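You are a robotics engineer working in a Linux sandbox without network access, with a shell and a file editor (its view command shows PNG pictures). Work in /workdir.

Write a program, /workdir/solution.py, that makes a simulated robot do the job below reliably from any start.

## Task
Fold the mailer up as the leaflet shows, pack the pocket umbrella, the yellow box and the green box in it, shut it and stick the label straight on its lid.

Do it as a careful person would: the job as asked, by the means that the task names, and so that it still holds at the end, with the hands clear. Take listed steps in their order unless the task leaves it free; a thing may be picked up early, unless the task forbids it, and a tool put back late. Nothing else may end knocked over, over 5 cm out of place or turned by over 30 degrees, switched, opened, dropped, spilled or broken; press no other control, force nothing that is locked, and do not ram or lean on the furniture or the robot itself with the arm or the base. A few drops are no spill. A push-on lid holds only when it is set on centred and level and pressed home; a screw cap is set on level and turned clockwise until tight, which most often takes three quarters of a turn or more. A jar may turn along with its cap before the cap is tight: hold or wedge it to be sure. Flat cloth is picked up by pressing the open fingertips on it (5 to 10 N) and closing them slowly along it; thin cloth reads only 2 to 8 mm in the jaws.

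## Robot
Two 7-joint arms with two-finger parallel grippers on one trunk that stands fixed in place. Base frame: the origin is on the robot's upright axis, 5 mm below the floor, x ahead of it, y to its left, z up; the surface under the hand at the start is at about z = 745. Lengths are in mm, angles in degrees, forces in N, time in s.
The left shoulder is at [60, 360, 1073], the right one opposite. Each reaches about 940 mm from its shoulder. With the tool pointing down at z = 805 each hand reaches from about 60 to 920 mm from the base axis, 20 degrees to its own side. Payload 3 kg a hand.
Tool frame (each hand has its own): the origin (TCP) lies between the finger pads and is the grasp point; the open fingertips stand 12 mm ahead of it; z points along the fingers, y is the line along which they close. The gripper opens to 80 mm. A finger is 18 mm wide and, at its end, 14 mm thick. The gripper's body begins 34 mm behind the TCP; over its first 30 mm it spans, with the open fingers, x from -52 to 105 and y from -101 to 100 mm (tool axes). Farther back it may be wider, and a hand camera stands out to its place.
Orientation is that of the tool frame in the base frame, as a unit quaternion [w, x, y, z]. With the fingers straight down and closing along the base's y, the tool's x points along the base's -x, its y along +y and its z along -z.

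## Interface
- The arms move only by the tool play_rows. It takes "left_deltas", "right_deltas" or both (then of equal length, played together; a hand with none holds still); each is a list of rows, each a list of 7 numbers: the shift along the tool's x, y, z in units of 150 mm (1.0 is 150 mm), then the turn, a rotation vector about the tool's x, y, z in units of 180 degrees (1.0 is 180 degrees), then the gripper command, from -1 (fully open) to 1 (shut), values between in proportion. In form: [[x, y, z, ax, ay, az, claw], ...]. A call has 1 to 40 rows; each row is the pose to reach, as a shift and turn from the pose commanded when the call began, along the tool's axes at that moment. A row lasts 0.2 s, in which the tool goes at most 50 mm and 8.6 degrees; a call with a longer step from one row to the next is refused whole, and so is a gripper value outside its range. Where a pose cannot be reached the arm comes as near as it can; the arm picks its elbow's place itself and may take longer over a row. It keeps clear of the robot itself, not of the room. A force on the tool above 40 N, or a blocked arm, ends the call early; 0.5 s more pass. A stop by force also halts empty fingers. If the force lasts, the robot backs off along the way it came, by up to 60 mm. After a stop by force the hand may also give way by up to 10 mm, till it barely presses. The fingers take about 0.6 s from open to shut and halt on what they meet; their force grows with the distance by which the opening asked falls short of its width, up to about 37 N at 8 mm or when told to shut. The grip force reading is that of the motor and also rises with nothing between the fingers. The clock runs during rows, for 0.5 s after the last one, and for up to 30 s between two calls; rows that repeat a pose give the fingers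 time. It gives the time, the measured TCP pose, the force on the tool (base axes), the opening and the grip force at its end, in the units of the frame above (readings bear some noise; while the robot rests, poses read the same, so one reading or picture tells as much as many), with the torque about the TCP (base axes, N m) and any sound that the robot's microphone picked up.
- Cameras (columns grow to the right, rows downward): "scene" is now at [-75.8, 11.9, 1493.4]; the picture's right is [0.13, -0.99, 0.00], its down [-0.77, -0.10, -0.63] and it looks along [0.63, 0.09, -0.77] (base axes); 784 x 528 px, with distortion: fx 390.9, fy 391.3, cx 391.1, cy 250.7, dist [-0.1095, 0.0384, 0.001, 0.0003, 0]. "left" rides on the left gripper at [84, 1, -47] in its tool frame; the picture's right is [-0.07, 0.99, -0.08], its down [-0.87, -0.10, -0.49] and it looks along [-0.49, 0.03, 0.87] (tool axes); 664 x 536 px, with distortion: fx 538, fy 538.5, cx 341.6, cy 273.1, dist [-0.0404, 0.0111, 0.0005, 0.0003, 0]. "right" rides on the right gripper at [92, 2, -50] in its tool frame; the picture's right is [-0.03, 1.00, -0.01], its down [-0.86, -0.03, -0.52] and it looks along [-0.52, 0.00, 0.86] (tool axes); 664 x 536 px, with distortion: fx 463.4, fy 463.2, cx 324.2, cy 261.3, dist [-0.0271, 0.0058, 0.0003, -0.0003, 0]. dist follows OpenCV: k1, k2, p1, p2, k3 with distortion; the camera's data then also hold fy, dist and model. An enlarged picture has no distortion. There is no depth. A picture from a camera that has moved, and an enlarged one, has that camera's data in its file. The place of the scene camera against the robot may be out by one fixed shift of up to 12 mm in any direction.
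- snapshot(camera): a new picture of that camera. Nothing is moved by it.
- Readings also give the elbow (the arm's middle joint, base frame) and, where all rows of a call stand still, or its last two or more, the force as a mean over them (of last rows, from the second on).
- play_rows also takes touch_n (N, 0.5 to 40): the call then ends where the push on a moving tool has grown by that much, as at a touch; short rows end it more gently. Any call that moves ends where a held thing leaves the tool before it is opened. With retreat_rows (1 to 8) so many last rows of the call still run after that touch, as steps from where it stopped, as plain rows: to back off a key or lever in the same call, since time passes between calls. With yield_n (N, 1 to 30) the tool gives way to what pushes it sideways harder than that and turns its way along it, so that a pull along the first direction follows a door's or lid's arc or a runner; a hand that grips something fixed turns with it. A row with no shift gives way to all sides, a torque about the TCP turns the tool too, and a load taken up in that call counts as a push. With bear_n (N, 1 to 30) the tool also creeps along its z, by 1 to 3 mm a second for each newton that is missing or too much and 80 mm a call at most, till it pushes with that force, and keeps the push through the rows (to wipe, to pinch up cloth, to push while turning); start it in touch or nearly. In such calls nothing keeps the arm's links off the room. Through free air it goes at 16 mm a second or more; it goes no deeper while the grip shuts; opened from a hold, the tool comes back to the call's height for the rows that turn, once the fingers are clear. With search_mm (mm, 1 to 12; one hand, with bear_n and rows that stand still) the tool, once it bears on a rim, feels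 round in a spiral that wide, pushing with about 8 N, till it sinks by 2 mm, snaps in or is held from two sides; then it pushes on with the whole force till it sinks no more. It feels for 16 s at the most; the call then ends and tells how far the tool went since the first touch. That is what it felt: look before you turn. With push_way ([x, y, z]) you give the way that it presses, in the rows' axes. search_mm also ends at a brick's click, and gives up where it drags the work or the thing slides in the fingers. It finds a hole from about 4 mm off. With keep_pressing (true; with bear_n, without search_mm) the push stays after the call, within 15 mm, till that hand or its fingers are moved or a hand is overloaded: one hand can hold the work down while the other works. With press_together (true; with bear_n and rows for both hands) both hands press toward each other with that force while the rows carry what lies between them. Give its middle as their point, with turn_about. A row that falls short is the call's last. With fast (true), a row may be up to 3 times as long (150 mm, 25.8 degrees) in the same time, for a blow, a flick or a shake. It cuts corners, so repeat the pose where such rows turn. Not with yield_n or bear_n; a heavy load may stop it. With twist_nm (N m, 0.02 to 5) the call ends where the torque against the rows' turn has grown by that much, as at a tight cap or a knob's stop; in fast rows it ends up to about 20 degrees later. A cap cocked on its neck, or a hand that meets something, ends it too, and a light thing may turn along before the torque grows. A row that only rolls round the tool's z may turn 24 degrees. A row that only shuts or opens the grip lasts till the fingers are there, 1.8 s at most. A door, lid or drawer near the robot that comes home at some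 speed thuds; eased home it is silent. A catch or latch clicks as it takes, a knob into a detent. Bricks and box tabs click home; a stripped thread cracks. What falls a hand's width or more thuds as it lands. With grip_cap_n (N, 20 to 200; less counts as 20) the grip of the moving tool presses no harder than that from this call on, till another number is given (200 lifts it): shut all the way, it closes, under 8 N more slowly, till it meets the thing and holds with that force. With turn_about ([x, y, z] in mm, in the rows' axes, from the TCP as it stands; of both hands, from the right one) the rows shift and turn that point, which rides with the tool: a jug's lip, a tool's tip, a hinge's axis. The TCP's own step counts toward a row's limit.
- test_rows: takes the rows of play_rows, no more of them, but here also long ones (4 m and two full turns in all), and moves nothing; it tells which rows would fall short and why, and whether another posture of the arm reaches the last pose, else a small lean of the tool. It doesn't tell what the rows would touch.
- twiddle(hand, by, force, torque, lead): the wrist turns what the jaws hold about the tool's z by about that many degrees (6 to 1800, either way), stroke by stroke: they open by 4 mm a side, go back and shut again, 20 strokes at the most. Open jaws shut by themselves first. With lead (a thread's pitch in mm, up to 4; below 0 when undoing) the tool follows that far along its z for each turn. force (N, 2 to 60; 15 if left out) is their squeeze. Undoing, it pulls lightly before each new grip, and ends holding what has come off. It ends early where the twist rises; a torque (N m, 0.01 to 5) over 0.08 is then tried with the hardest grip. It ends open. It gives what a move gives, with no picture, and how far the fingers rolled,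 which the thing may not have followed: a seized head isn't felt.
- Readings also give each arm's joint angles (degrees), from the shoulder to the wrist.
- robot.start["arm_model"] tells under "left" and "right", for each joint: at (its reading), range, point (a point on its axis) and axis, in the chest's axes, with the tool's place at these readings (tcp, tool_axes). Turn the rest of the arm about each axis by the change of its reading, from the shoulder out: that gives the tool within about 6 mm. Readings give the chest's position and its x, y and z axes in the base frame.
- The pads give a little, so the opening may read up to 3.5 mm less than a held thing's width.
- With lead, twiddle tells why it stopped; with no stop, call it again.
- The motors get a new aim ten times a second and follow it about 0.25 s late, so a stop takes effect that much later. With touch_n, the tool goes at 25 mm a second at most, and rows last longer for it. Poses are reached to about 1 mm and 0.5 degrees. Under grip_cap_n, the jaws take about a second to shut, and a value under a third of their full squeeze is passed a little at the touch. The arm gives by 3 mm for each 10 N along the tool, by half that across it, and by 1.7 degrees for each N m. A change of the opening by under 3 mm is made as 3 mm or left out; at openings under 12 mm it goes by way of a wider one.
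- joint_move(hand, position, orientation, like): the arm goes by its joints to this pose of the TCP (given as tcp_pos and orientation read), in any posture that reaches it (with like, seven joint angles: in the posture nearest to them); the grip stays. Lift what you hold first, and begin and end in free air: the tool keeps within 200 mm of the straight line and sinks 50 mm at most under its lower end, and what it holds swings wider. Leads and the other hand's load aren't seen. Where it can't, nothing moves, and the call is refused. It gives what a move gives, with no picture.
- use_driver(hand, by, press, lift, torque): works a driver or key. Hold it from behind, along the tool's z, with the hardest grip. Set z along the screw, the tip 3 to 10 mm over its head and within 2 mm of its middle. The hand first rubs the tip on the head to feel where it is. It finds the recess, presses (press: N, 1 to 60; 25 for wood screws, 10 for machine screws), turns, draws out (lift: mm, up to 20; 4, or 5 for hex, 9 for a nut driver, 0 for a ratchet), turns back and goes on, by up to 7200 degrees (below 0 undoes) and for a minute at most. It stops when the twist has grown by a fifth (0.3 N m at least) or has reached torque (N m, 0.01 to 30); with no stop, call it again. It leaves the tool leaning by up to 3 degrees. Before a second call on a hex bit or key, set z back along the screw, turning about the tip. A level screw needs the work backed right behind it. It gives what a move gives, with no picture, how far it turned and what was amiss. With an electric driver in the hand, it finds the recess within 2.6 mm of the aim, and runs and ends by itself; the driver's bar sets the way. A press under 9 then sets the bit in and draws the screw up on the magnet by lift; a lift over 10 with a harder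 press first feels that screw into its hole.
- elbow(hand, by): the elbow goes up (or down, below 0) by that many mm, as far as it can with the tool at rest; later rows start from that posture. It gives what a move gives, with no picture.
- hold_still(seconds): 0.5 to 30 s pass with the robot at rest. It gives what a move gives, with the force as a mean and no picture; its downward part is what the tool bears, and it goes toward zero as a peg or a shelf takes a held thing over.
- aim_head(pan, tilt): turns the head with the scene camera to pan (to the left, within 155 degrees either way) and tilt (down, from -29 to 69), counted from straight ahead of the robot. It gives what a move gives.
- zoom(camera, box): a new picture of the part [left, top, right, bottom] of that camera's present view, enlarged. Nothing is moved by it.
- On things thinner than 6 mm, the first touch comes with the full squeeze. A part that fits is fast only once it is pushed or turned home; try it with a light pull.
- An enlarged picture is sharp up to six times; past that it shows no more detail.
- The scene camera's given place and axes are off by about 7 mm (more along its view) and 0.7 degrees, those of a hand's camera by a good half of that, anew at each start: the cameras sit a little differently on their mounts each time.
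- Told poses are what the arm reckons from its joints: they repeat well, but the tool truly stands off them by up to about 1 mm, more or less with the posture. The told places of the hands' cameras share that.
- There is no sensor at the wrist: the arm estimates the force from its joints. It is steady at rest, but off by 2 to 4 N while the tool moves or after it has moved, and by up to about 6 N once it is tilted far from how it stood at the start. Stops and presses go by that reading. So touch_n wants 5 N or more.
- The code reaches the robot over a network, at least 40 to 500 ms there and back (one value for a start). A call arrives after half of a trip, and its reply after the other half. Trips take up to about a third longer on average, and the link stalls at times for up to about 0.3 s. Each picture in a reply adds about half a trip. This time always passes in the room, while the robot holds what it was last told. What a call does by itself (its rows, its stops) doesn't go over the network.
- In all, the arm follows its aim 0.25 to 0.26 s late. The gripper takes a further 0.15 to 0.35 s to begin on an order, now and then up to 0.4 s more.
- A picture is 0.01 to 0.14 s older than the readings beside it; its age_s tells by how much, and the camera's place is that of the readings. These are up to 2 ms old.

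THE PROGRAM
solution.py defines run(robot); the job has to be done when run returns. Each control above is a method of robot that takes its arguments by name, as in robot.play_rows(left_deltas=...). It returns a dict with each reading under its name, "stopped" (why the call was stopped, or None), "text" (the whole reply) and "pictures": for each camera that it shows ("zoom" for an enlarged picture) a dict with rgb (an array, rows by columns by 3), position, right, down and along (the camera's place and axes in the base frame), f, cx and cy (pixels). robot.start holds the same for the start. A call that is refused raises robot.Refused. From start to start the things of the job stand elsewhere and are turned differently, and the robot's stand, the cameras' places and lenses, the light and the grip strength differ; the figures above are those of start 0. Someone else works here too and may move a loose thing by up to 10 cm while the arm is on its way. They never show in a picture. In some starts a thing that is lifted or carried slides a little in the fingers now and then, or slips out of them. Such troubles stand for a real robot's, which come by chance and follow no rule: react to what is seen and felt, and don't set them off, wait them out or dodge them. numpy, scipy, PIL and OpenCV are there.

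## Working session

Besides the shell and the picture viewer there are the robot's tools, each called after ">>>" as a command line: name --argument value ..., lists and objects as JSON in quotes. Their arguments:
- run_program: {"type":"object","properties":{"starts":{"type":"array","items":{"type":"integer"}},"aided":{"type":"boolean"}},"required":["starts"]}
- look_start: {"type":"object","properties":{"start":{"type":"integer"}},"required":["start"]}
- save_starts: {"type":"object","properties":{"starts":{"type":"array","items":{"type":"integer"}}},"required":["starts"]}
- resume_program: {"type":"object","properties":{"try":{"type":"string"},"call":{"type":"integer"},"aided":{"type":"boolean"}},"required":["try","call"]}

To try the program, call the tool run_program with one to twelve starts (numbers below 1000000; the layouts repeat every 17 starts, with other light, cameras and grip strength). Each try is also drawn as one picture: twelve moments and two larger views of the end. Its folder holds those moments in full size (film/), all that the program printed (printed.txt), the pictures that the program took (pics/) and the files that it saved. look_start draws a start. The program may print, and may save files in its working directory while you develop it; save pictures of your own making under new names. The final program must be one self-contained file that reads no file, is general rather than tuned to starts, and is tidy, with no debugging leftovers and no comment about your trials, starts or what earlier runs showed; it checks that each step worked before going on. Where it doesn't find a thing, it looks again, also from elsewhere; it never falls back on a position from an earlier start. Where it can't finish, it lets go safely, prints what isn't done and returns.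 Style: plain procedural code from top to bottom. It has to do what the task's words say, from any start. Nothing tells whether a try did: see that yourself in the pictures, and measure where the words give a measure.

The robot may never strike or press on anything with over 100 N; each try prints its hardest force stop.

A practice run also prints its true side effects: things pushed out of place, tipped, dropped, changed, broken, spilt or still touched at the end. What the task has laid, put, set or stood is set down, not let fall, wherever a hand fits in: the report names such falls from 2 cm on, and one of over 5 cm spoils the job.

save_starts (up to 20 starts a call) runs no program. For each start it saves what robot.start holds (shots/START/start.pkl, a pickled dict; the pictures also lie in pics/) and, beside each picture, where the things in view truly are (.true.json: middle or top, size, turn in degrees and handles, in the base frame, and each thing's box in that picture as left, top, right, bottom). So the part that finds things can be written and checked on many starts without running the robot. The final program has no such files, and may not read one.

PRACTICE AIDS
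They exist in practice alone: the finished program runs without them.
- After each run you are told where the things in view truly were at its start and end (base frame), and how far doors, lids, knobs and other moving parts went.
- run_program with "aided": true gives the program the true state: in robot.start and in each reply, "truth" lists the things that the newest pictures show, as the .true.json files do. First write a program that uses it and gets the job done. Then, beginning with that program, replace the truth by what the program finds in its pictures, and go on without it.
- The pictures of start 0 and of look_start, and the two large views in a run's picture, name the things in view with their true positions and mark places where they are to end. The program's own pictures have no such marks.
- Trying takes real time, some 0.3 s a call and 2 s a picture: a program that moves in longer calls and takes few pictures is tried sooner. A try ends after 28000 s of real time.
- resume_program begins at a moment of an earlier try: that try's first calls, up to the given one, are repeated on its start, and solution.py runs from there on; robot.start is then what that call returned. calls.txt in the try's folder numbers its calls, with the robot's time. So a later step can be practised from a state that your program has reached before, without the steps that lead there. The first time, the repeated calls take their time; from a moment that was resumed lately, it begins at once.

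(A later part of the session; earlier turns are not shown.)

```bash
cd /workdir; cat src/10_core.py src/20_camera.py
```

```text
import re

import cv2
import numpy as np
from numpy.linalg import inv, norm
from scipy.ndimage import gaussian_filter1d
from scipy.optimize import least_squares
from scipy.spatial.transform import Rotation

X, Y, Z = np.eye(3)
HANDS = ("left", "right")
SIDE = {"left": -1, "right": 1}
OTHER = {"left": "right", "right": "left"}
SHOULDER = {"left": np.array([60, 360, 1073]), "right": np.array([60, -360, 1073])}

state = {}


class Trouble(Exception):
    """A step did not work."""


# ---------------------------------------------------------------- poses

def sin(degrees):
    return np.sin(np.radians(degrees))


def cos(degrees):
    return np.cos(np.radians(degrees))


def wrap(degrees, period=360):
    return (degrees + period / 2) % period - period / 2


def unit(vector):
    return np.asarray(vector, float) / norm(vector)


def heading(vector):
    return np.degrees(np.arctan2(vector[1], vector[0]))


def rot(axis, degrees):
    return Rotation.from_rotvec(unit(axis) * np.radians(degrees)).as_matrix()


def axes(z, x):
    """The rotation with this z axis and the x axis nearest to x."""
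    z = unit(z)
    x = unit(x - z * np.dot(x, z))
    return np.column_stack([x, np.cross(z, x), z])


def pose(position, rotation=np.eye(3)):
    result = np.eye(4)
    result[:3, :3], result[:3, 3] = rotation, position
    return result


def about(point, axis, degrees):
    """The motion that turns about a line."""
    turn = rot(axis, degrees)
    return pose(point - turn @ point, turn)


def carry(frame, points):
    return np.asarray(points, float) @ frame[:3, :3].T + frame[:3, 3]


def up(frame, height):
    return pose([0, 0, height]) @ frame


def back(frame, distance):
    """A tool pose drawn back along its fingers."""
    return frame @ pose([0, 0, -distance])


def tip(rotation, place, y=0, x=0, z=12):
    """The tool pose that puts the tool's point (x, y, z) at a place."""
    return pose(place - rotation @ [x, y, z], rotation)


def between(first, second, part):
    turn = Rotation.from_matrix(first[:3, :3].T @ second[:3, :3]).as_rotvec()
    return pose(first[:3, 3] * (1 - part) + second[:3, 3] * part,
                first[:3, :3] @ Rotation.from_rotvec(turn * part).as_matrix())


def gap(first, second):
    """Distance and angle between two poses."""
    turn = Rotation.from_matrix(first[:3, :3].T @ second[:3, :3])
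    return np.array([norm(first[:3, 3] - second[:3, 3]), np.degrees(turn.magnitude())])


# ---------------------------------------------------------------- moving the arms

def reading(hand, name):
    return np.array(state["readings"][f"{hand}_{name}"], float)


def measured(hand):
    w, x, y, z = reading(hand, "orientation")
    return pose(reading(hand, "tcp_pos"), Rotation.from_quat([x, y, z, w]).as_matrix())


def aim(hand):
    """The pose that the hand was last told."""
    return state["aim"][hand]


def begin(robot):
    state.update(robot=robot, clicks=0, readings=robot.hold_still(seconds=0.5), table=pose(745 * Z), things={},
                 mount={camera: np.eye(4) for camera in ("scene", *HANDS)})
    state["aim"] = {hand: measured(hand) for hand in HANDS}
    state["opening"] = {hand: float(reading(hand, "grip_width")) for hand in HANDS}


def spread_rows(paths, step, turn):
    """Cuts the hands' waypoints into rows of (pose, opening) that keep in step."""
    rows = {hand: [(aim(hand), state["opening"][hand])] for hand in paths}
    for index in range(max(map(len, paths.values()))):
        legs = {}
        for hand, path in paths.items():
            goal = path[min(index, len(path) - 1)]
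            legs[hand] = rows[hand][-1] + (goal if isinstance(goal, tuple) else (goal, rows[hand][-1][1]))
        count = int(max(max(gap(leg[0], leg[2]) / [step, turn]) for leg in legs.values()) * 0.999) + 1
        for hand, (start, was, goal, opening) in legs.items():
            rows[hand] += [(between(start, goal, part), was + (opening - was) * part)
                           for part in np.arange(1, count + 1) / count]
    return {hand: found[1:] + found[-1:] for hand, found in rows.items()}


def go(paths, step=30, turn=6, **options):
    """Moves hands through waypoints: poses or (pose, opening). Returns why it stopped, or None."""
    rows = spread_rows({hand: path if isinstance(path, list) else [path] for hand, path in paths.items()}, step, turn)
    while any(rows.values()):
        deltas = {}
        for hand in rows:
            moves = [(inv(aim(hand)) @ goal, opening) for goal, opening in rows[hand][:40]]
            deltas[hand + "_deltas"] = [
                np.r_[move[:3, 3] / 150, Rotation.from_matrix(move[:3, :3]).as_rotvec() / np.pi,
                      np.clip(1 - opening / 40, -1, 1)].tolist() for move, opening in moves]
        reply = state["readings"] = state["robot"].play_rows(**deltas, **options)
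        state["clicks"] += reply["text"].count("click")
        stop_row = re.search(r"row (\d+)", reply["stopped"] or "")
        played = int(stop_row[1]) if stop_row else 40
        for hand in rows:
            state["aim"][hand], state["opening"][hand] = rows[hand][:played][-1]
            rows[hand] = rows[hand][played:]
        if reply["stopped"]:
            state["aim"] = {hand: measured(hand) for hand in HANDS}
            # Card that slides out from between open fingers ends a call as well, and does no harm.
            if "held thing left" not in reply["stopped"] or not all(state["opening"][hand] for hand in rows):
                return reply["stopped"]
        elif "out of reach" in reply["text"]:
            short = [hand for hand in rows if any(gap(aim(hand), measured(hand)) > [6, 4])]
            state["aim"].update({hand: measured(hand) for hand in short})
            if short:
                return "out of reach"
    return None


def jaws(hand, opening, **options):
    go({hand: (aim(hand), opening)}, **options)
    return float(reading(hand, "grip_width"))


def twist(hand, tool):
    """How far a hand is turned about its fingers from the middle of its range."""
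    return wrap(heading(tool[:3, 0]) - heading(tool[:3, 3] - SHOULDER[hand]) - 180 - 45 * SIDE[hand])


def swing(hand, goal):
    """Takes the arm by its joints to an upright pose, with its elbow up and its wrist straight."""
    like = [SIDE[hand] * heading(goal[:3, 3] - SHOULDER[hand]), 0, 0, 140, 0, 40, -45 - SIDE[hand] * twist(hand, goal)]
    x, y, z, w = Rotation.from_matrix(goal[:3, :3]).as_quat().tolist()
    state["readings"] = state["robot"].joint_move(
        hand=hand, position=goal[:3, 3].tolist(), orientation=[w, x, y, z], like=[float(angle) for angle in like])
    state["aim"][hand] = measured(hand)


def bear(hand, force):
    """Presses straight down with this force."""
    for attempt in range(4):
        error = reading(hand, "wrist_force") - [0, 0, force]
        if attempt and max(abs(error)) < 3:
            break
        go({hand: pose(np.clip(error * [0.25, 0.25, 0.3], -6, 6)) @ aim(hand)}, step=2)


def settle(hand):
    """A free hand stands where it was told to."""
    state["aim"][hand] = measured(hand)


def move(hand, path, step=30, turn=6, **options):
    stopped = go({hand: path}, step, turn, **options)
    if stopped:
        raise Trouble(f"the {hand} arm stopped: {stopped}")


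def both(paths, step=20, turn=6):
    stopped = go(paths, step, turn)
    if stopped:
        raise Trouble(f"the arms stopped: {stopped}")


def glide(hand, path, step=40):
    """Moves through free air."""
    move(hand, path, step, 8)
    goal = aim(hand)
    if any(gap(goal, measured(hand)) > [2, 1]):
        state["readings"] = state["robot"].hold_still(seconds=0.5)
        settle(hand)
        move(hand, goal)


def leaning(camera, along_x=0, along_y=0):
    """Fingers down, the hand camera toward a heading, the wrist leant toward x and y."""
    lean = np.hypot(along_x, along_y)
    upright = axes(-Z, [cos(camera), sin(camera), 0])
    return rot([-along_y, along_x, 0], lean) @ upright if lean else upright


def wrist(tool):
    return back(tool, 207)[:3, 3]


def above(hand, tool, height):
    """A pose higher up; close to the shoulder it leans outward, to stay in reach."""
    outward = (wrist(tool) - SHOULDER[hand]) * [1, 1, 0]
    lean = np.clip((380 - norm(outward)) / 3.5, 0, min(30, height / 3))
    return pose(tool[:3, 3] + height * Z, rot(np.cross(Z, outward), lean) @ tool[:3, :3])


# ---------------------------------------------------------------- pictures

def view_of(picture, camera):
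    """A picture with its camera's pose, corrected as far as the camera is calibrated."""
    told = pose(picture["position"], axes(picture["along"], np.array(picture["right"], float)))
    distortion = picture.get("dist")
    return {"camera": camera, "told": told, "pose": told @ state["mount"][camera],
            "focal": np.array([picture["f"], picture.get("fy") or picture["f"]]),
            "centre": np.array([picture["cx"], picture["cy"]]),
            "distortion": np.zeros(5) if distortion is None else np.array(distortion, float),
            "tone": np.log(picture["rgb"].astype(np.float32) + 6)}


def look(camera):
    return view_of(state["robot"].snapshot(camera=camera)["pictures"][camera], camera)


def look_at(place, radius):
    """An enlarged picture of the scene camera."""
    whole = dict(state["scene"], pose=state["scene"]["told"] @ state["mount"]["scene"])
    size = np.array(whole["tone"].shape[1::-1])
    half = np.minimum(whole["focal"] * radius / carry(inv(whole["pose"]), place)[2] * [1.2, 1], size / 2 - 1)
    middle = np.clip(project(whole, place), half, size - 1 - half)
    box = [int(edge) for edge in np.r_[middle - half, middle + half]]
    return view_of(state["robot"].zoom(camera="scene", box=box)["pictures"]["zoom"], "scene")


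def project(view, points):
    local = carry(inv(view["pose"]), points)
    x, y = np.moveaxis(np.clip(local[..., :2] / np.maximum(local[..., 2:], 1), -2, 2), -1, 0)
    k1, k2, p1, p2, k3 = view["distortion"]
    square = np.minimum(x * x + y * y, 2.5)
    radial = 1 + square * (k1 + square * (k2 + square * k3))
    bent = [x * radial + 2 * p1 * x * y + p2 * (square + 2 * x * x), y * radial + 2 * p2 * x * y + p1 * (square + 2 * y * y)]
    return np.stack(bent, -1) * view["focal"] + view["centre"]


def on_level(view, pixels, height):
    """Where the pixels' rays meet a level plane."""
    flat = (np.reshape(pixels, (-1, 1, 2)) - view["centre"]) / view["focal"]
    flat = cv2.undistortPoints(flat, np.eye(3), view["distortion"])[:, 0]
    rays = np.c_[flat, np.ones(len(flat))] @ view["pose"][:3, :3].T
    eye = view["pose"][:3, 3]
    return eye + rays * (height - eye[2]) / np.minimum(rays[:, 2:], -0.01)


def in_picture(view, pixels, border=2):
    return np.all((pixels >= border) & (pixels < np.array(view["tone"].shape[1::-1]) - 1 - border), -1)


def sample(view, image, points):
    """The image's values at a grid of points in space, and whether the picture holds them."""
    pixels = project(view, points).astype(np.float32)
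    return cv2.remap(image, pixels, None, cv2.INTER_LINEAR, borderMode=cv2.BORDER_REPLICATE), in_picture(view, pixels)


def blurred(image, width):
    return cv2.GaussianBlur(image, (0, 0), width)


def warmth(view):
    """High on cardboard, low on the table, whatever the light."""
    return blurred(view["tone"] @ np.float32([0.7, 0.3, -1]), 0.8)


def brightness(view):
    return blurred(view["tone"].mean(2), 0.6)


def flat_pose(x, y, z, turn):
    return pose([x, y, z], rot(Z, turn))


def flat_numbers(frame):
    return np.r_[frame[:3, 3], heading(frame[:3, 0])]


def nudge(numbers):
    """A small motion: a shift and a rotation vector in degrees."""
    return pose(numbers[:3], Rotation.from_rotvec(np.radians(numbers[3:])).as_matrix())


def along_outline(corners, spacing, margin=0):
    """Points on an anticlockwise outline, and its outward normals there."""
    corners = np.c_[corners, np.zeros(len(corners))]
    points, normals = [], []
    for first, second in zip(corners, np.roll(corners, -1, 0)):
        length = norm(second - first)
        count = int(round((length - 2 * margin) / spacing))
        for index in range(count):
            points.append(first + unit(second - first) * (length / 2 + spacing * (index - (count - 1) / 2)))
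            normals.append(np.cross(unit(second - first), Z))
    return np.array(points), np.array(normals)


def find_edges(view, image, points, normals, reach):
    """Where the image falls most steeply along each normal: the pixels, and the size of each fall."""
    scale = np.median(norm(project(view, points + normals) - project(view, points), axis=1))
    count = int(2 * reach * scale) + 6
    offsets = np.arange(-count, count + 1) / (2 * scale)
    lines = points[:, None] + offsets[:, None] * normals[:, None]
    aside = np.cross(normals, unit(view["pose"][:3, 3] - points.mean(0)))[:, None] / scale
    values = np.mean([sample(view, image, lines + step * aside)[0] for step in (-2, -1, 0, 1, 2)], 0)
    falls = -gaussian_filter1d(values, 2, axis=1, order=1)[:, 4:-4] * 7
    rows, best = np.arange(len(points)), falls[:, 1:-1].argmax(1) + 1
    before, peak, after = (falls[rows, best + step] for step in (-1, 0, 1))
    shift = np.clip((after - before) / np.maximum(4 * peak - 2 * before - 2 * after, 1e-9), -1, 1)
    pixels = project(view, points + normals * (offsets[best + 4] + shift / (2 * scale))[:, None])
    return pixels, peak * (peak > np.maximum(before, after)) * in_picture(view, pixels, 4)


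def misfit(view, points, normals, pixels):
    """How far the pixels lie beyond the points along their normals, in mm."""
    start = project(view, points)
    outward = project(view, points + normals) - start
    return np.sum((pixels - start) * outward, 1) / np.maximum(np.sum(outward ** 2, 1), 1e-6)
```

```bash
cd /workdir; cat src/22_mailer.py src/24_things.py src/30_survey.py
```

```text
# ---------------------------------------------------------------- seeing the mailer
# The mailer's frame: u to the right, v toward the lid, w up, from the table under the bottom panel's middle.

CARD, HALF_DEPTH, HALF_WIDTH, WALL, LID, WING_HINGE = 3.0, 61.6, 103.3, 58.0, 119.4, 91.7
BLANK_MIDDLE = np.array([0, 45, 0])


def rectangle(left, right, near, far):
    return np.array([(left, near), (right, near), (right, far), (left, far)], float)


def list_panels():
    """Each panel's parent, a point and the axis of its crease, and its outline in the flat blank."""
    flap = [(87.5, 239), (87.5, 269.5), (84.5, 280.5), (76.5, 288), (66, 291)]
    ear = [(100, 65), (157.7, 65), (157.7, 101.5), (133, 115.5), (100, 117.5)]
    wing = [(92, 123), (100, 123), (111, 128.5), (119, 136), (126.5, 146), (134.5, 159), (141, 172), (141, 215), (92, 233)]
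    panels = {"bottom": ("table", (0, 0), X, rectangle(-HALF_WIDTH, HALF_WIDTH, -HALF_DEPTH, HALF_DEPTH)),
              "front wall": ("bottom", (0, -HALF_DEPTH), -X, rectangle(-100, 100, -119.8, -HALF_DEPTH)),
              "back wall": ("bottom", (0, HALF_DEPTH), X, rectangle(-100, 100, HALF_DEPTH, 119.6)),
              "lid": ("back wall", (0, 119.6), X, rectangle(-93, 93, 119.6, 239)),
              "flap": ("lid", (0, 239), X, np.array(flap + [(-u, v) for u, v in flap[::-1]]))}
    for hand, side in SIDE.items():
        for name, parent, crease, outline in (
                ("front ear", "front wall", 100, [(u, -v) for u, v in ear[::-1]]), ("back ear", "back wall", 100, ear),
                ("wing", "lid", WING_HINGE, wing), ("outer wall", "bottom", HALF_WIDTH, rectangle(HALF_WIDTH, 161.5, -63.3, 63.3)),
                ("wall top", hand + " outer wall", 161.3, rectangle(161.3, 168, -59.5, 59.5)),
                ("inner wall", hand + " wall top", 168, [(168, -59.5), (224.5, -56.3), (224.5, 56.3), (168, 59.5)])):
            panels[f"{hand} {name}"] = parent, (side * crease, 0), -side * Y, (np.array(outline) * [side, 1])[::side]
    return panels


PANELS = list_panels()
TRAY = {name: 90 if name.startswith(HANDS) else 88 for name in PANELS if "wall" in name or "ear" in name}
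SHUT = {**TRAY, "lid": 92, "flap": 90, "left wing": 90, "right wing": 90}
RIMS = {name: along_outline(panel[3], 5, 1.5) for name, panel in PANELS.items()}


def panel_frames(frame, folds):
    """The frames of the panels' middle planes."""
    frames = {"table": frame @ pose(CARD / 2 * Z)}
    for name, (parent, crease, axis, _) in PANELS.items():
        frames[name] = frames[parent] @ about([*crease, 0], axis, folds[name]) if name in folds else frames[parent]
    return frames


def rims(view, frames):
    """Points on all panels' edges, and the directions in which the camera sees past them."""
    points = np.vstack([carry(frames[name], rim[0]) for name, rim in RIMS.items()])
    normals = np.vstack([rim[1] @ frames[name][:3, :3].T for name, rim in RIMS.items()])
    faces = np.vstack([np.tile(frames[name][:3, 2], (len(rim[0]), 1)) for name, rim in RIMS.items()])
    outward = np.cross(np.cross(faces, normals), points - view["pose"][:3, 3])
    outward *= (np.copysign(1, np.sum(outward * normals, 1)) / norm(outward, axis=1))[:, None]
    return points + faces * np.copysign(CARD / 2, np.sum(outward * faces, 1))[:, None], outward


def on_silhouette(view, frames):
    covered = np.zeros(view["tone"].shape[:2], np.uint8)
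    for name, (*_, outline) in PANELS.items():
        corners = project(view, carry(frames[name], np.c_[outline, np.zeros(len(outline))]))
        cv2.fillPoly(covered, [np.round(corners).astype(np.int32)], 1)
    points, outward = rims(view, frames)
    hidden, seen = sample(view, covered, points + outward * [[[4]], [[7]]])
    return seen.all(0) & ~hidden.any(0)


def mailer_edges(view, frames, reach):
    """Which rim points show against the background, at which pixels, and how many should."""
    expected = np.flatnonzero(on_silhouette(view, frames))
    if len(expected) < 10:
        raise Trouble("the mailer is out of view")
    points, outward = rims(view, frames)
    pixels, falls = find_edges(view, warmth(view), points[expected], outward[expected], reach)
    return expected[falls > 0.04], pixels[falls > 0.04], len(expected)


def rim_misfit(view, frames, edges):
    points, outward = rims(view, frames)
    return misfit(view, points[edges[0]], outward[edges[0]], edges[1])


def fit_mailer(views, frame, freedom, folds={}, loose=(), reaches=(14, 8, 4, 3)):
    """Fits the mailer's pose, within a freedom in mm and degrees, and its loose folds.

    Also gives the share of the silhouette that then fits."""
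    def unpack(numbers):
        return frame @ nudge(numbers[:6] * freedom), {**folds, **{name: folds.get(name, 0) + 20 * change
                                                                  for name, change in zip(loose, numbers[6:])}}

    def errors(numbers):
        frames = panel_frames(*unpack(numbers))
        return np.concatenate([rim_misfit(view, frames, found) for view, found in zip(views, edges)])

    numbers = np.zeros(6 + len(loose))
    for reach in reaches:
        edges = [mailer_edges(view, panel_frames(*unpack(numbers)), reach) for view in views]
        numbers = least_squares(lambda trial: np.r_[errors(trial), trial], numbers, loss="cauchy", f_scale=reach / 4,
                                max_nfev=15).x
    return *unpack(numbers), np.sum(abs(errors(numbers)) < 1.5) / sum(found[2] for found in edges)


def from_above(view, image, frame, xs, ys):
    return sample(view, image, carry(frame, np.stack(np.broadcast_arrays(xs[:, None], ys, 0), -1)))


def search_blank(view, height):
    """The flat blank's rough pose: where its outline agrees best with the picture's edges."""
    xs, ys = np.arange(100, 1100, 4.0), np.arange(-700, 700, 4.0)
    image, seen = from_above(view, warmth(view), pose(height * Z), xs, ys)
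    slope = np.stack(np.gradient(blurred(image, 1.2)), -1) * seen[..., None]
    slope /= np.hypot(norm(slope, axis=2), 0.02)[..., None]
    found = []
    for turn in range(0, 360, 4):
        shape = np.zeros((135, 135), np.float32)
        for *_, outline in PANELS.values():
            cells = (outline - BLANK_MIDDLE[:2]) @ rot(Z, turn)[:2, :2].T / 4 + 67
            cv2.fillPoly(shape, [np.round(cells[:, ::-1]).astype(np.int32)], 1)
        _, score, _, (column, row) = cv2.minMaxLoc(cv2.matchTemplate(slope, np.stack(np.gradient(shape), -1), cv2.TM_CCORR))
        found.append((score, xs[row + 67], ys[column + 67], height, turn))
    return flat_pose(*max(found)[1:]) @ pose(-BLANK_MIDDLE)


def fit_cameras(views, frame, height_doubt):
    """Fits the cameras' mounts and the flat blank's pose to several views of it."""
    edges = [mailer_edges(view, panel_frames(fit_mailer([view], frame, [15, 15, 15, 1, 1, 3], reaches=(25, 14, 8, 4))[0], {}), 3)
             for view in views]
    doubt = {"scene": [10, 10, 14, 0.7, 0.7, 0.7], "left": [4, 4, 4, 0.4, 0.4, 0.4], "right": [4, 4, 4, 0.4, 0.4, 0.4]}

    def unpack(numbers):
        mounts = {camera: nudge(part * doubt[camera]) for camera, part in zip(doubt, numbers[4:].reshape(3, 6))}
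        return frame @ flat_pose(*numbers[:4] * [30, 30, height_doubt, 3]), mounts

    def errors(numbers):
        blank, mounts = unpack(numbers)
        return np.concatenate([rim_misfit(dict(view, pose=view["told"] @ mounts[view["camera"]]), panel_frames(blank, {}), found)
                               for view, found in zip(views, edges)] + [numbers / 4] * 64)

    frame, state["mount"] = unpack(least_squares(errors, np.zeros(22), loss="soft_l1", max_nfev=30).x)
    return frame


# ---------------------------------------------------------------- seeing the table and what stands on it

ITEMS = ("pocket umbrella", "yellow box", "green box")
SIZES = {"pocket umbrella": (145, 43, 25), "yellow box": (62, 36, 22), "green box": (70, 37, 24), "label feeder": (119, 107, 73)}
LABEL = rectangle(-30, 30, -45, 45)
TABLE = rectangle(4, 590, -595, 595)


def find_table(view, near):
    """The table's frame: the middle of its front edge, x inward."""
    def falls(turn):
        image, seen = from_above(view, view["tone"][..., 2].copy(), flat_pose(*near, turn), xs, ys)
        return [np.clip(slope, -0.3, 0.3) * seen for slope in np.gradient(blurred(image, 0.7))]

    xs, ys = np.arange(-450, 300, 2.0), np.arange(-900, 900, 2.0)
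    turn = max(np.arange(-20, 20, 0.5), key=lambda turn: falls(turn)[0][:, 200:700].sum(1).max())
    inward, leftward = falls(turn)
    front = inward[:, 200:700].sum(1).argmax()
    ends = np.mean(np.clip(blurred(leftward, 1.5), -0.03, 0.03)[front + 5:front + 220], 0)
    return flat_pose(*near, turn) @ pose([xs[front], ys[np.argmax(ends[:300] - ends[600:]) + 300], 0])


def region(view, frame, outline):
    """The part of a picture that shows a level outline."""
    mask = np.zeros(view["tone"].shape[:2], np.uint8)
    return cv2.fillPoly(mask, [np.round(project(view, carry(frame, along_outline(outline, 10)[0]))).astype(np.int32)], 1) > 0


def table_top(view):
    return region(view, state["table"], TABLE)


def table_tint(view):
    """The colour that the bare table has in this camera."""
    tones = view["tone"][table_top(view)]
    tint = np.median(tones[tones[:, 2] > np.percentile(tones[:, 2], 40)], 0)
    return tint - tint.mean()


def colour_of(view, name):
    """How much each pixel looks like this thing; 1 is about half way from the table's colour to the thing's."""
    red, green, blue = np.moveaxis(blurred(view["tone"], 0.8) - state["tint"][view["camera"]], 2, 0)
    if name == "yellow box":
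        return ((red + green) / 2 - blue) / 0.52
    if name == "green box":
        return (green - red) / 0.29 * (green > blue - 0.05)
    return (blue - red + 0.6 * (np.percentile(green[table_top(view)], 70) - green)) / 0.5


def patches(view, name, level):
    """The convex outlines, in pixels, of the patches on the table that have this thing's colour."""
    top = table_top(view)
    if not top.any():
        return []
    coloured = cv2.morphologyEx(((colour_of(view, name) > level) & top).astype(np.uint8), cv2.MORPH_OPEN, np.ones((3, 3)))
    joined = cv2.morphologyEx(coloured, cv2.MORPH_CLOSE, np.ones((5, 5)))
    return [cv2.convexHull(contour)[:, 0] for contour in cv2.findContours(joined, cv2.RETR_EXTERNAL, cv2.CHAIN_APPROX_SIMPLE)[0]]


def blob_of(view, name, level, near):
    """The patch that has this thing's size as well, or None."""
    blobs = []
    for hull in patches(view, name, level):
        middle = on_level(view, hull.mean(0), state["table"][2, 3])[0]
        model = project(view, middle + solid(name, SIZES[name])).astype(np.float32)
        ratio = (cv2.contourArea(hull) + 1) / (cv2.contourArea(cv2.convexHull(model)) + 1)
        if 0.5 < ratio < 1.8 and in_picture(view, hull).all() and (near is None or norm(middle - near) < 150):
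            blobs.append((abs(np.log(ratio)), hull))
    return min(blobs, key=lambda blob: blob[0])[1] if blobs else None


def lies_there(view, name):
    """Whether a close picture, which may hold only part of an item, shows it where it is thought to lie."""
    place, (length, width, height) = state["things"][name]
    inset = along_outline(rectangle(8 - length / 2, length / 2 - 8, 9 - width / 2, width / 2 - 9), 4)[0] + height * Z
    pixels = project(view, carry(place, inset))
    pixels = pixels[in_picture(view, pixels, 6)].tolist()
    return any(sum(cv2.pointPolygonTest(hull, pixel, False) > 0 for pixel in pixels) >= 0.9 * len(pixels)
               for hull in patches(view, name, 0.8))


def solid(name, size):
    """Points whose convex hull is the thing."""
    section = [(-1, -1), (-1, 1), (1, -1), (1, 1)]
    if name == "pocket umbrella":
        section = [(y * across, z * high) for y, z in section for across, high in ((1, 0.3), (0.8, 0.8), (0.3, 1))]
    return np.array([(x, y, z + 1) for x in (-1, 1) for y, z in section]) * size / 2


def fit_solid(name, sights):
    """Fits a thing's place, turn and size to its outlines in some views."""
    size, height = np.array(SIZES[name]), state["table"][2, 3]
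    ways = np.array([cos(np.arange(0, 360, 7.5)), sin(np.arange(0, 360, 7.5))])

    def errors(numbers):
        points = carry(flat_pose(*numbers[:2], height, numbers[2]), solid(name, numbers[3:]))
        return np.concatenate([((project(view, points) @ ways).max(0) - (hull @ ways).max(0) - 0.7)
                               * norm(points[0] - view["pose"][:3, 3]) / view["focal"][0] for view, hull in sights]
                              + [15 * (numbers[3:] / size - 1)])

    middle = on_level(sights[0][0], sights[0][1].mean(0), height + size[2] / 2)[0]
    return min((least_squares(errors, np.r_[middle[:2], turn, size], loss="soft_l1", max_nfev=20) for turn in range(0, 180, 45)),
               key=lambda fit: fit.cost)


def fit_thing(views, name, near=None):
    """A thing's pose on the table and its size, from the views that show it whole, or None."""
    found = []
    for level in (1, 0.8, 1.25):
        sights = [(view, hull) for view in views for hull in [blob_of(view, name, level, near)] if hull is not None]
        if sights:
            fit = fit_solid(name, sights)
            found.append((max(np.std(fit.fun) / 3.5, *abs(fit.x[3:] / SIZES[name] - 1) / [0.25, 0.35, 0.45]), *fit.x))
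            if min(found)[0] < 0.5:
                break
    state["debug"] = min(found) if found else None
    if not found or min(found)[0] > 1:
        return None
    _, x, y, turn, *size = min(found)
    return flat_pose(x, y, state["table"][2, 3], turn), np.array(size)


def contents(view):
    """The items that show in the tray's opening, each with how far to the right it lies."""
    rim = up(state["box"], WALL)
    opening, found = region(view, rim, rectangle(-93, 93, -58, 58)), {}
    for name, level, share in zip(ITEMS, (1.3, 0.9, 0.9), (0.12, 0.02, 0.02)):
        pixels = np.argwhere(opening & (colour_of(view, name) > level))[:, ::-1]
        if len(pixels) > share * opening.sum():
            found[name] = carry(inv(rim), on_level(view, pixels.mean(0), rim[2, 3]))[0, 0]
    return found


def fit_label(views, frame, freedom):
    """Fits the label's pose to its edges against what it lies on. Also gives the share of them that fit."""
    def errors(numbers):
        trial = frame @ flat_pose(*numbers * freedom)
        return np.concatenate([misfit(view, carry(trial, points), normals @ trial[:3, :3].T, pixels)[falls > 0.15]
                               for view, (pixels, falls) in zip(views, edges)])

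    points, normals = along_outline(LABEL, 3, 2)
    images = [cv2.morphologyEx(blurred(view["tone"][..., 2], 0.6), cv2.MORPH_CLOSE, np.ones((7, 7))) for view in views]
    numbers = np.zeros(4)
    for reach in (12, 6, 3):
        trial = frame @ flat_pose(*numbers * freedom)
        edges = [find_edges(view, image, carry(trial, points), normals @ trial[:3, :3].T, reach) for view, image in zip(views, images)]
        numbers = least_squares(lambda trial: np.r_[errors(trial), trial], numbers, loss="cauchy", f_scale=reach / 4).x
    return frame @ flat_pose(*numbers * freedom), np.sum(abs(errors(numbers)) < 1) / (len(points) * len(views))


def label_on_feeder(views, feeder):
    """The label's pose: its free end, toward -y, stands out over the feeder's front."""
    tops = [feeder[0] @ flat_pose(0, 0, SIZES["label feeder"][2] + 1.5, turn) for turn in range(0, 360, 90)]
    top = max(tops, key=lambda top: from_above(views[0], brightness(views[0]), top, np.arange(-20, 21), np.arange(-45, -10))[0].mean())
    return fit_label(views, top @ pose(-43 * Y), [10, 10, len(views) - 1, 5])


# ---------------------------------------------------------------- looking round

def withdraw(*hands):
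    """Takes hands up and out of the scene camera's view, into an easy posture."""
    go({hand: above(hand, aim(hand), max(0, state["table"][2, 3] + 200 - aim(hand)[2, 3])) for hand in hands}, 45)
    for hand in hands:
        rest = pose([390, -440 * SIDE[hand], 1090], leaning(180 + 90 * SIDE[hand]))
        if any(gap(aim(hand), rest) > 5):
            swing(hand, rest)


def let_go():
    """Sets down what the hands carry, opens them and takes them clear."""
    for hand in HANDS:
        width = reading(hand, "grip_width")
        settle(hand)
        if state["opening"][hand] == 0 and width > 20:
            go({hand: up(aim(hand), state["table"][2, 3] + 16 - aim(hand)[2, 3])}, 4, touch_n=8)
        jaws(hand, min(width + 15, 80))
        go({hand: back(aim(hand), 70)}, 15)
    withdraw(*HANDS)


def feel(hand, goal, force=6):
    """Goes down slowly till the fingers touch, and tells how far above the goal that was."""
    if not go({hand: up(goal, -10)}, 2, touch_n=force):
        raise Trouble(f"the {hand} hand felt nothing under it")
    return measured(hand)[2, 3] - goal[2, 3] + 0.3 * reading(hand, "wrist_force")[2]


def find_blank():
    """Finds the flat blank anywhere on the table."""
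    state["scene"] = look("scene")
    rough = search_blank(state["scene"], state["table"][2, 3])
    return fit_mailer([look_at(carry(rough, BLANK_MIDDLE), 270)], rough, [20, 20, 0 if "tint" in state else 20, 0, 0, 5])[::2]


def calibrate():
    """Finds the blank and the table, and calibrates the cameras on the blank from several sides."""
    for head in (None, (0, 55), (20, 45), (-20, 45)):
        if head:
            state["robot"].aim_head(pan=head[0], tilt=head[1])
        blank, share = find_blank()
        if share > 0.45:
            break
    else:
        raise Trouble("the flat mailer was not found")
    middle = carry(blank, BLANK_MIDDLE)
    views, heights = [look_at(middle, 270)], []
    for hand, side in SIDE.items():
        for camera in 180 + side * np.array([120, 30, -60]):
            glide(hand, (pose(middle + [100 * cos(camera) - 40, 100 * sin(camera) - 60 * side, 280], leaning(camera)), 80))
            views.append(look(hand))
        blank = fit_cameras(views, blank, 15)
        spot = tip(leaning(180 + 45 * side), carry(blank, BLANK_MIDDLE) + [40, -40 * side, CARD])
        glide(hand, (up(spot, 22), 0))
        heights.append(blank[2, 3] + feel(hand, spot))
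        withdraw(hand)
    blank[2, 3] = np.mean(heights)
    state["box"] = fit_cameras(views, blank, 0)
    views = {camera: look(camera) for camera in state["mount"]}
    state["table"] = find_table(views["scene"], carry(state["box"], BLANK_MIDDLE))
    state["tint"] = {camera: table_tint(view) for camera, view in views.items()}


def nearest_hand(place):
    return "left" if place[1, 3] > state["box"][1, 3] else "right"


def find(name, hands=HANDS):
    """Finds a thing on the table with the scene camera or, failing that, with the hands' cameras."""
    found = fit_thing([look("scene")], name)
    if found:
        found = fit_thing([look_at(found[0][:3, 3] + 15 * Z, 130)], name, found[0][:3, 3])
    for aside in (None, 400, 200):
        for hand in hands:
            if not found:
                withdraw(hand)
                if aside:
                    glide(hand, state["table"] @ pose([300, -aside * SIDE[hand], 340], leaning(0)))
                found = fit_thing([look(hand)], name) or fit_thing([look("scene")], name)
                withdraw(hand)
    if not found:
        raise Trouble(f"the {name} was not found")
    state["things"][name] = found
    return found


def locate_mailer(folds, loose=()):
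    """Measures where the folded mailer stands. Gives the angles of its folds and the items that show in it."""
    view = look_at(carry(state["box"], [0, 30, 80]), 210)
    frame, folds, share = fit_mailer([view], state["box"], [15, 15, 0, 0, 0, 5], folds, loose, (25, 14, 8, 4, 3))
    keep('locate', [view])
    if share < 0.3:
        raise Trouble("the mailer does not look as it should")
    state["box"] = frame
    check_box("locate", share, {name: folds[name] for name in loose})
    return folds, contents(view)
```

```bash
cd /workdir; cat src/35_room.py src/40_start.py src/60_pack.py
```

```text
# ---------------------------------------------------------------- room to work in
# Zones are rectangles (left, right, near, far) of the mailer's frame that the card or the hands sweep low down.

BLANK_ZONE = [(-229, 229, -62, 62), (-205, 205, -120, 120), (-142, 142, 120, 235), (-89, 89, 235, 292)]
CAGE_ZONE = BLANK_ZONE + [(-275, 275, -92, 92), (-193, 193, -180, 180)]
FOLD_ZONE = [(-274, 274, -180, 170), (-298, 298, -122, 40), (-395, 395, -45, 15)]
LID_ZONE = [(-255, 255, -80, 120), (-170, 170, -165, 240)]
LOW_ZONE = [(-240, 240, -165, 200), (-370, 370, -38, 8)]

HAND_POINTS = np.array([(x, y, z) for x in (-22, 22) for y in range(-101, 102, 20) for z in (-36, -70)]
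                       + [(x, y, z) for x, z in ((-52, -42), (-52, -80), (75, -34), (105, -34), (105, -64)) for y in (-20, 20)]
                       + [(x, side * y, z) for x in (-10, 10) for side in (-1, 1) for y, z in ((20, 12), (53, 12), (70, -25))])


def clearance(frames, zone, points):
    """How far the points stay outside a zone, for each of the zone's frames."""
    frames = np.reshape(frames, (-1, 4, 4))
    local = (points - frames[:, None, :3, 3]) @ frames[:, :3, :3]
    u, v = local[..., :1], local[..., 1:2]
    left, right, near, far = np.transpose(zone)
    return np.max([left - u, u - right, near - v, v - far], 0).min((1, 2))


def footprint(name):
    """A thing's frame and its zone in it."""
    place, size = state["things"][name]
    if name == "label feeder":
        return state["label"], [(-61, 61, -22, 98), (-31, 31, -46, 0)]
    return place, [(-size[0] / 2 - 2, size[0] / 2 + 2, -size[1] / 2 - 3, size[1] / 2 + 3)]


def rim_of(name):
    frame, zone = footprint(name)
    return carry(frame, np.vstack([np.r_[along_outline(rectangle(*part), 15)[0], np.c_[rectangle(*part), np.zeros(4)]]
                                   for part in zone]))


def hand_clearance(poses, names):
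    """How far a hand at these poses stays from these things."""
    points = np.vstack([carry(tool, HAND_POINTS) for tool in poses])
    gaps = [50]
    for name in names:
        low = points[points[:, 2] < state["table"][2, 3] + SIZES[name][2] + 8]
        if len(low):
            gaps.append(clearance(*footprint(name), low)[0])
    return min(gaps)


def strain(hand, wrists):
    """How far wrist positions lie outside the range in which the arm works well."""
    distance = norm(wrists - SHOULDER[hand], axis=-1)
    return np.maximum(400 - distance, 0) + 3 * np.maximum(distance - 750, 0)


def work_place(zone, wrists):
    """The mailer's pose that keeps a zone off the feeder and suits both arms best."""
    table = state["table"]
    frames = np.array([flat_pose(*carry(table, [depth, aside, 0]), turn) for depth in range(90, 271, 10)
                       for aside in range(-200, 301, 10) for turn in range(-110, -69, 5)])
    cost = (0.3 * abs(frames[:, 0, 3] - 520) + (frames[:, 1, 3] / 16) ** 2 + 100 * abs(frames[:, 0, 0])
            + 20 * np.maximum(10 - clearance(frames, zone, rim_of("label feeder")), 0))
    for hand in HANDS:
        points = (np.array(wrists) * [SIDE[hand], 1, 1]) @ frames[:, :3, :3].transpose(0, 2, 1) + frames[:, None, :3, 3]
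        cost += strain(hand, points).max(1)
    return frames[cost.argmin()]


def blank_route():
    """Poses that turn the blank's lid away from the robot and leave its front edge just over the table's."""
    table, start = state["table"], inv(state["table"]) @ state["box"]
    corners = np.vstack([panel[3] for panel in PANELS.values()])
    first, turn = heading(start[:3, 0]), wrap(-90 - heading(start[:3, 0]))
    asides = carry(start, BLANK_MIDDLE)[1], carry(inv(table), [table[0, 3] + 100, 70, 0])[1]
    deepest = [(corners @ start[0, :2]).max() + start[0, 3], *[np.clip(745 - table[0, 3], 320, 440)] * 2, 390]
    route = [state["box"]]
    for part in np.linspace(0, 1, int(abs(turn) / 5) + 4):
        turned = rot(Z, first + part * turn)
        depth = np.interp(part, [0, 0.2, 0.8, 1], deepest) if abs(turn) > 40 else np.interp(part, [0, 1], deepest[::3])
        place = [depth - (corners @ turned[0, :2]).max(), np.interp(part, [0, 1], asides) - turned[1] @ BLANK_MIDDLE, 0]
        frames = np.array([table @ pose(place + shift * Y, turned) for shift in range(0, 400, 3)])
        route.append(frames[np.argmax(clearance(frames, CAGE_ZONE, rim_of("label feeder")) > 15)])
    return [between(route[0], route[1], part) for part in (0, 0.25, 0.5, 0.75)] + route[1:]


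def plan_work():
    state["route"] = blank_route()
    state["places"] = {"folding": work_place(FOLD_ZONE, [(75, -62, 250), (390, -15, 200), (140, -100, 250)]),
                       "packing": work_place(LID_ZONE, [(250, -50, 270), (300, 150, 230), (270, 210, 180), (0, -100, 270)])}


def room_for(name, place, turning):
    """How clear an item at this place is of the work, and how much room it leaves the hand that takes it."""
    rim = carry(place @ inv(state["things"][name][0]), rim_of(name))
    gaps = [clearance(list(state["places"].values()), LOW_ZONE, rim).min(),
            clearance(*footprint("label feeder"), place[None, :3, 3])[0] - 115]
    if turning:
        gaps.append(clearance(state["route"], BLANK_ZONE, rim).min())
    return min(gaps + [clearance(*footprint(other), rim)[0] - 20 for other in state["things"] if other != name])


def parking_place(hand, name, turning):
    """The nearest place on the hand's side where the item is out of the way."""
    place, size = state["things"][name]
    border = int(size[0] / 2) + 30
    spots = [carry(state["table"], [depth, -SIDE[hand] * aside, 0]) for aside in range(600 - border, 100, -20)
             for depth in range(border, (560 if aside > 330 + border else 440) - border, 20)]
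    return min((pose(spot, place[:3, :3]) for spot in spots),
               key=lambda spot: 0.2 * gap(spot, place)[0] + strain(hand, spot[:3, 3] + 230 * Z)
               + 10 * max(25 - room_for(name, spot, turning), 0))


# ---------------------------------------------------------------- taking things up

def grasps(hand, name, packing):
    """The ways to take an item, as (cost, waypoints): along or across it, upright or leaning."""
    place, size = state["things"][name]
    middle = place[:3, 3] + (4 if name == "pocket umbrella" else size[2] - 15) * Z
    found = []
    for quarter in range(4):
        upright = leaning(heading(place[:3, 0]) + 90 * quarter)
        if quarter % 2 and name != "pocket umbrella":
            # One finger first slides the box a little, so that the other is sure to pass its far end.
            tilted, along = upright @ rot(X, 17), upright[:, 1]
            end = middle + along * size[0] / 2
            found.append((30, 80, [tip(tilted, end + 8 * along, 40), tip(tilted, end - 3 * along, 40),
                                   tip(upright, end - 3 * along, 40), tip(upright, middle - 3 * along)]))
        elif quarter % 2 == 0 and (name == "pocket umbrella" or not packing):
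            for lean, tilt in [(0, 0)] if packing else [(0, 0), (20, 0), (35, 0), (-15, 0), (0, 20), (0, -20)]:
                grasp = tip(upright @ rot(Y, lean) @ rot(X, tilt), middle + 0.4 * abs(tilt) * Z + 10 * packing * upright[:, 0])
                found.append((abs(lean) + 3 * abs(tilt), min(size[1] + 34, 80), [grasp]))
    others = [other for other in state["things"] if other != name]
    return min(found, key=lambda way: way[0] + 0.1 * abs(twist(hand, way[2][0])) + 10 * max(abs(twist(hand, way[2][0])) - 140, 0)
               + 2 * max(strain(hand, wrist(way[2][0])) - 70, 0) + 20 * max(8 - hand_clearance(way[2], others), 0))[1:]


def turn_to(hand, goal):
    """Waypoints to a pose that turn the hand the way its wrist allows."""
    start = aim(hand)
    halfway = between(start, goal, 0.5)
    if abs(twist(hand, goal) - twist(hand, start)) > 120:
        halfway = pose(halfway[:3, 3], leaning(0))
        halfway = pose(halfway[:3, 3], leaning((twist(hand, start) + twist(hand, goal)) / 2 - twist(hand, halfway)))
    return [halfway, goal]


def take(hand, name, packing):
    """Looks at an item from close by, grips it, and tells how wide the grip is."""
    for attempt in range(6):
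        expected = state["things"][name][0][:3, 3]
        opening, way = grasps(hand, name, packing)
        swing(hand, above(hand, pose(expected, leaning(heading(way[-1][:3, 0]))), 165))
        jaws(hand, 80)
        views = [look(hand), look_at(expected, 130)]
        place, size = state["things"][name] = fit_thing(views, name, expected) or fit_thing(views[:1], name, expected) or find(name, [hand])
        if norm(place[:3, 3] - expected) > 25:
            continue
        check_item(name, views)
        opening, way = grasps(hand, name, packing)
        glide(hand, turn_to(hand, above(hand, way[0], 100)) + [(above(hand, way[0], 55), opening)])
        view = look(hand)
        if lies_there(view, name):
            if not (go({hand: up(way[0], 25)}, 15) or go({hand: way[0]}, 6, touch_n=12) or go({hand: way}, 6, 3)):
                width = jaws(hand, 0, grip_cap_n=20)
                if abs(width - size[0 if len(way) > 1 else 1]) < 10:
                    return width
                jaws(hand, opening)
        else:
            keep('moved', [view])
        log('again', name)
        glide(hand, [up(aim(hand), 30), above(hand, way[0], 150)])
    raise Trouble(f"the {name} could not be taken up")


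def lift_over(hand, name, goal):
    """Waypoints that carry an item to above a pose, as low as the feeder allows."""
    line = np.linspace(aim(hand)[:3, 3], goal[:3, 3], 20)
    height = 42 if clearance(*footprint("label feeder"), line)[0] > state["things"][name][1][0] / 2 + 30 else 95
    return [above(hand, tool, height) for tool in [aim(hand)] + turn_to(hand, goal)]


def park(name, turning):
    hand = nearest_hand(state["things"][name][0])
    width = take(hand, name, False)
    place, size = state["things"][name]
    spot = parking_place(hand, name, turning)
    goal = spot @ inv(place) @ aim(hand)
    move(hand, lift_over(hand, name, goal) + [up(goal, 12)], 25)
    go({hand: up(goal, 0.5)}, 4, touch_n=8)
    jaws(hand, min(width + 20, 80))
    glide(hand, [up(aim(hand), 30), above(hand, aim(hand), 130)])
    state["things"][name] = spot, size


def clear_room():
    for attempt in range(8):
        blocking = [name for name in ITEMS if room_for(name, state["things"][name][0], True) < 5]
        if not blocking:
            return
        try:
            park(blocking[-1], True)
        except Trouble as trouble:
            print(f"Trying again: {trouble}.")
            let_go()
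            find(blocking[-1])


# ---------------------------------------------------------------- turning the blank

def in_corner(corner, quarter, clear=0):
    """The shut fingers standing in the corner between an ear and a side wall, in the mailer's frame."""
    half = np.array([9, 13.8] if quarter % 2 == 0 else [13.8, 9])
    return tip(leaning(90 * quarter), np.r_[corner * ([160.5, 64.5] + half + clear), 1.4])


def plan_stroke(route):
    """The right hand's corner, with the left hand opposite, that takes the blank farthest along its route."""
    strokes = []
    for corner in np.array([(1, 1), (1, -1), (-1, 1), (-1, -1)]):
        slants = np.array([abs(wrap(heading(frame[:2, :2] @ (corner * [170, 75])) + 90)) for frame in route])
        reaches = np.array([max(norm(carry(frame, [*corner * [170, 75] * SIDE[hand], 220]) - SHOULDER[hand]) for hand in HANDS)
                            for frame in route])
        count = np.argmax(np.r_[(slants > 72) | (reaches > 790), True])
        strokes.append((count - slants[:count].max(initial=0) / 100, count, corner))
    _, count, corner = max(strokes, key=lambda stroke: stroke[0])
    return route[:count], corner


def push_blank(route):
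    """Slides the blank between two fingers in opposite corners."""
    route, corner = plan_stroke(route)
    corners, quarters = {hand: corner * SIDE[hand] for hand in HANDS}, {}
    for hand in HANDS:
        def cost(quarter):
            poses = [route[0] @ in_corner(corners[hand], quarter, 7)] + [frame @ in_corner(corners[hand], quarter) for frame in route]
            turned = max(abs(twist(hand, tool)) for tool in poses)
            return turned + 30 * max(turned - 150, 0) + 20 * max(10 - hand_clearance(poses, ["label feeder"]), 0)
        quarters[hand] = min(range(4), key=cost)

    def stand(hand, frame, clear=0, height=0):
        return up(frame @ in_corner(corners[hand], quarters[hand], clear), height)

    for hand in HANDS:
        swing(hand, above(hand, stand(hand, route[0], 7), 130))
    both({hand: (above(hand, stand(hand, route[0], 7), 30), 0) for hand in HANDS})
    if not (go({hand: [stand(hand, route[0], 7, 8), stand(hand, route[0], 6), stand(hand, route[0])] for hand in HANDS}, 4)
            or go({hand: [stand(hand, frame) for frame in route] for hand in HANDS}, 15)):
        go({hand: [stand(hand, route[-1], 2), stand(hand, route[-1], 3, 8)] for hand in HANDS})
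    both({hand: up(aim(hand), 20) for hand in HANDS}, 7)


def turn_blank():
    for attempt in range(7):
        withdraw(*HANDS)
        state["box"], share = find_blank()
        check_box("blank", share)
        if share < 0.45:
            raise Trouble("the flat mailer was lost from sight")
        route = blank_route()
        aside, _, _, turn = flat_numbers(inv(route[-1]) @ state["box"])
        overhang = -carry(inv(state["table"]) @ state["box"], [75, -120, 0])[0]
        if 12 < overhang < 32 and abs(aside) < 25 and abs(turn) < 5:
            return
        push_blank(route)
    raise Trouble("the blank could not be turned")


# ---------------------------------------------------------------- packing

def in_tray(hand, v, w, lean):
    """The fingertips on the mailer's middle line, closing along it, the wrist leant to the front."""
    return state["box"] @ tip(leaning(270 + 90 * SIDE[hand], 0, -lean), np.array([10 * SIDE[hand], v, w]))


def bring(hand, name, camera):
    """Carries the held item to the tray's front corner, clear of the lid."""
    u, v, w = (inv(state["box"]) @ aim(hand))[:3, 3]
    beside = at(hand, 270, min(v, 0), w, camera)
    move(hand, lift_over(hand, name, beside) + [at(hand, 220, -55, 100, camera)], 25)


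def pack_umbrella(hand):
    """Lays the umbrella in the tray, which bends the lid back, and pushes it to the back wall."""
    take_front_wall(OTHER[hand], 40)
    width = take(hand, "pocket umbrella", True)
    bring(hand, "pocket umbrella", 360)
    move(hand, in_tray(hand, -50, 85, 8))
    move(hand, [in_tray(hand, 10, 76, 8), in_tray(hand, 10, 22, 5)], 10)
    see("umb")
    jaws(hand, width + 7)
    move(hand, [in_tray(hand, 10, 50, 8), (in_tray(hand, -10, 70, 8), 40)], 10)
    jaws(hand, 0)
    move(hand, [in_tray(hand, *key) for key in ((-29, 45, 0), (-29, 25, 0), (-23, 21, 0), (44 - width, 21, 4))], 4)
    glide(hand, [in_tray(hand, -25, 50, 8), in_tray(hand, -50, 100, 8), at(hand, 230, -60, 115, 360)], 20)
    leave_front_wall(OTHER[hand])
    see("umb")


def pack_box(hand, name, side):
    """Lays a small box in a front corner of the tray."""
    length = take(hand, name, True)
    slant = leaning(270, -15 * side)
    over = [state["box"] @ tip(slant, np.array([side * u, -28, w]), side * length / 2) for u, w in
            ((68 - length, 85), (76 - length, 40), (78 - length, 15))]
    bring(hand, name, 300)
    move(hand, over[0])
    go({hand: over[1:]}, 5, touch_n=15)
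    jaws(hand, length + 6)
    glide(hand, over[1::-1] + [at(hand, 230, -60, 115, 300)], 20)
    see("box")


def pack():
    for attempt in range(9):
        withdraw(*HANDS)
        inside = locate_mailer({**TRAY, "lid": -15}, ["lid"])[1]
        for name in inside:
            state["things"].pop(name, None)
        missing = [name for name in ITEMS if name in state["things"]]
        if not missing:
            items()
            return
        name = missing[0]
        hand = nearest_hand(find(name)[0])
        taken = [np.sign(inside[other]) for other in ITEMS[1:] if other in inside]
        try:
            if name == "pocket umbrella":
                pack_umbrella(hand)
            else:
                pack_box(hand, name, -(taken + [SIDE[hand]])[0])
        except Trouble as trouble:
            print(f"Trying again: {trouble}.")
            let_go()
    raise Trouble(f"the {name} could not be packed")
```

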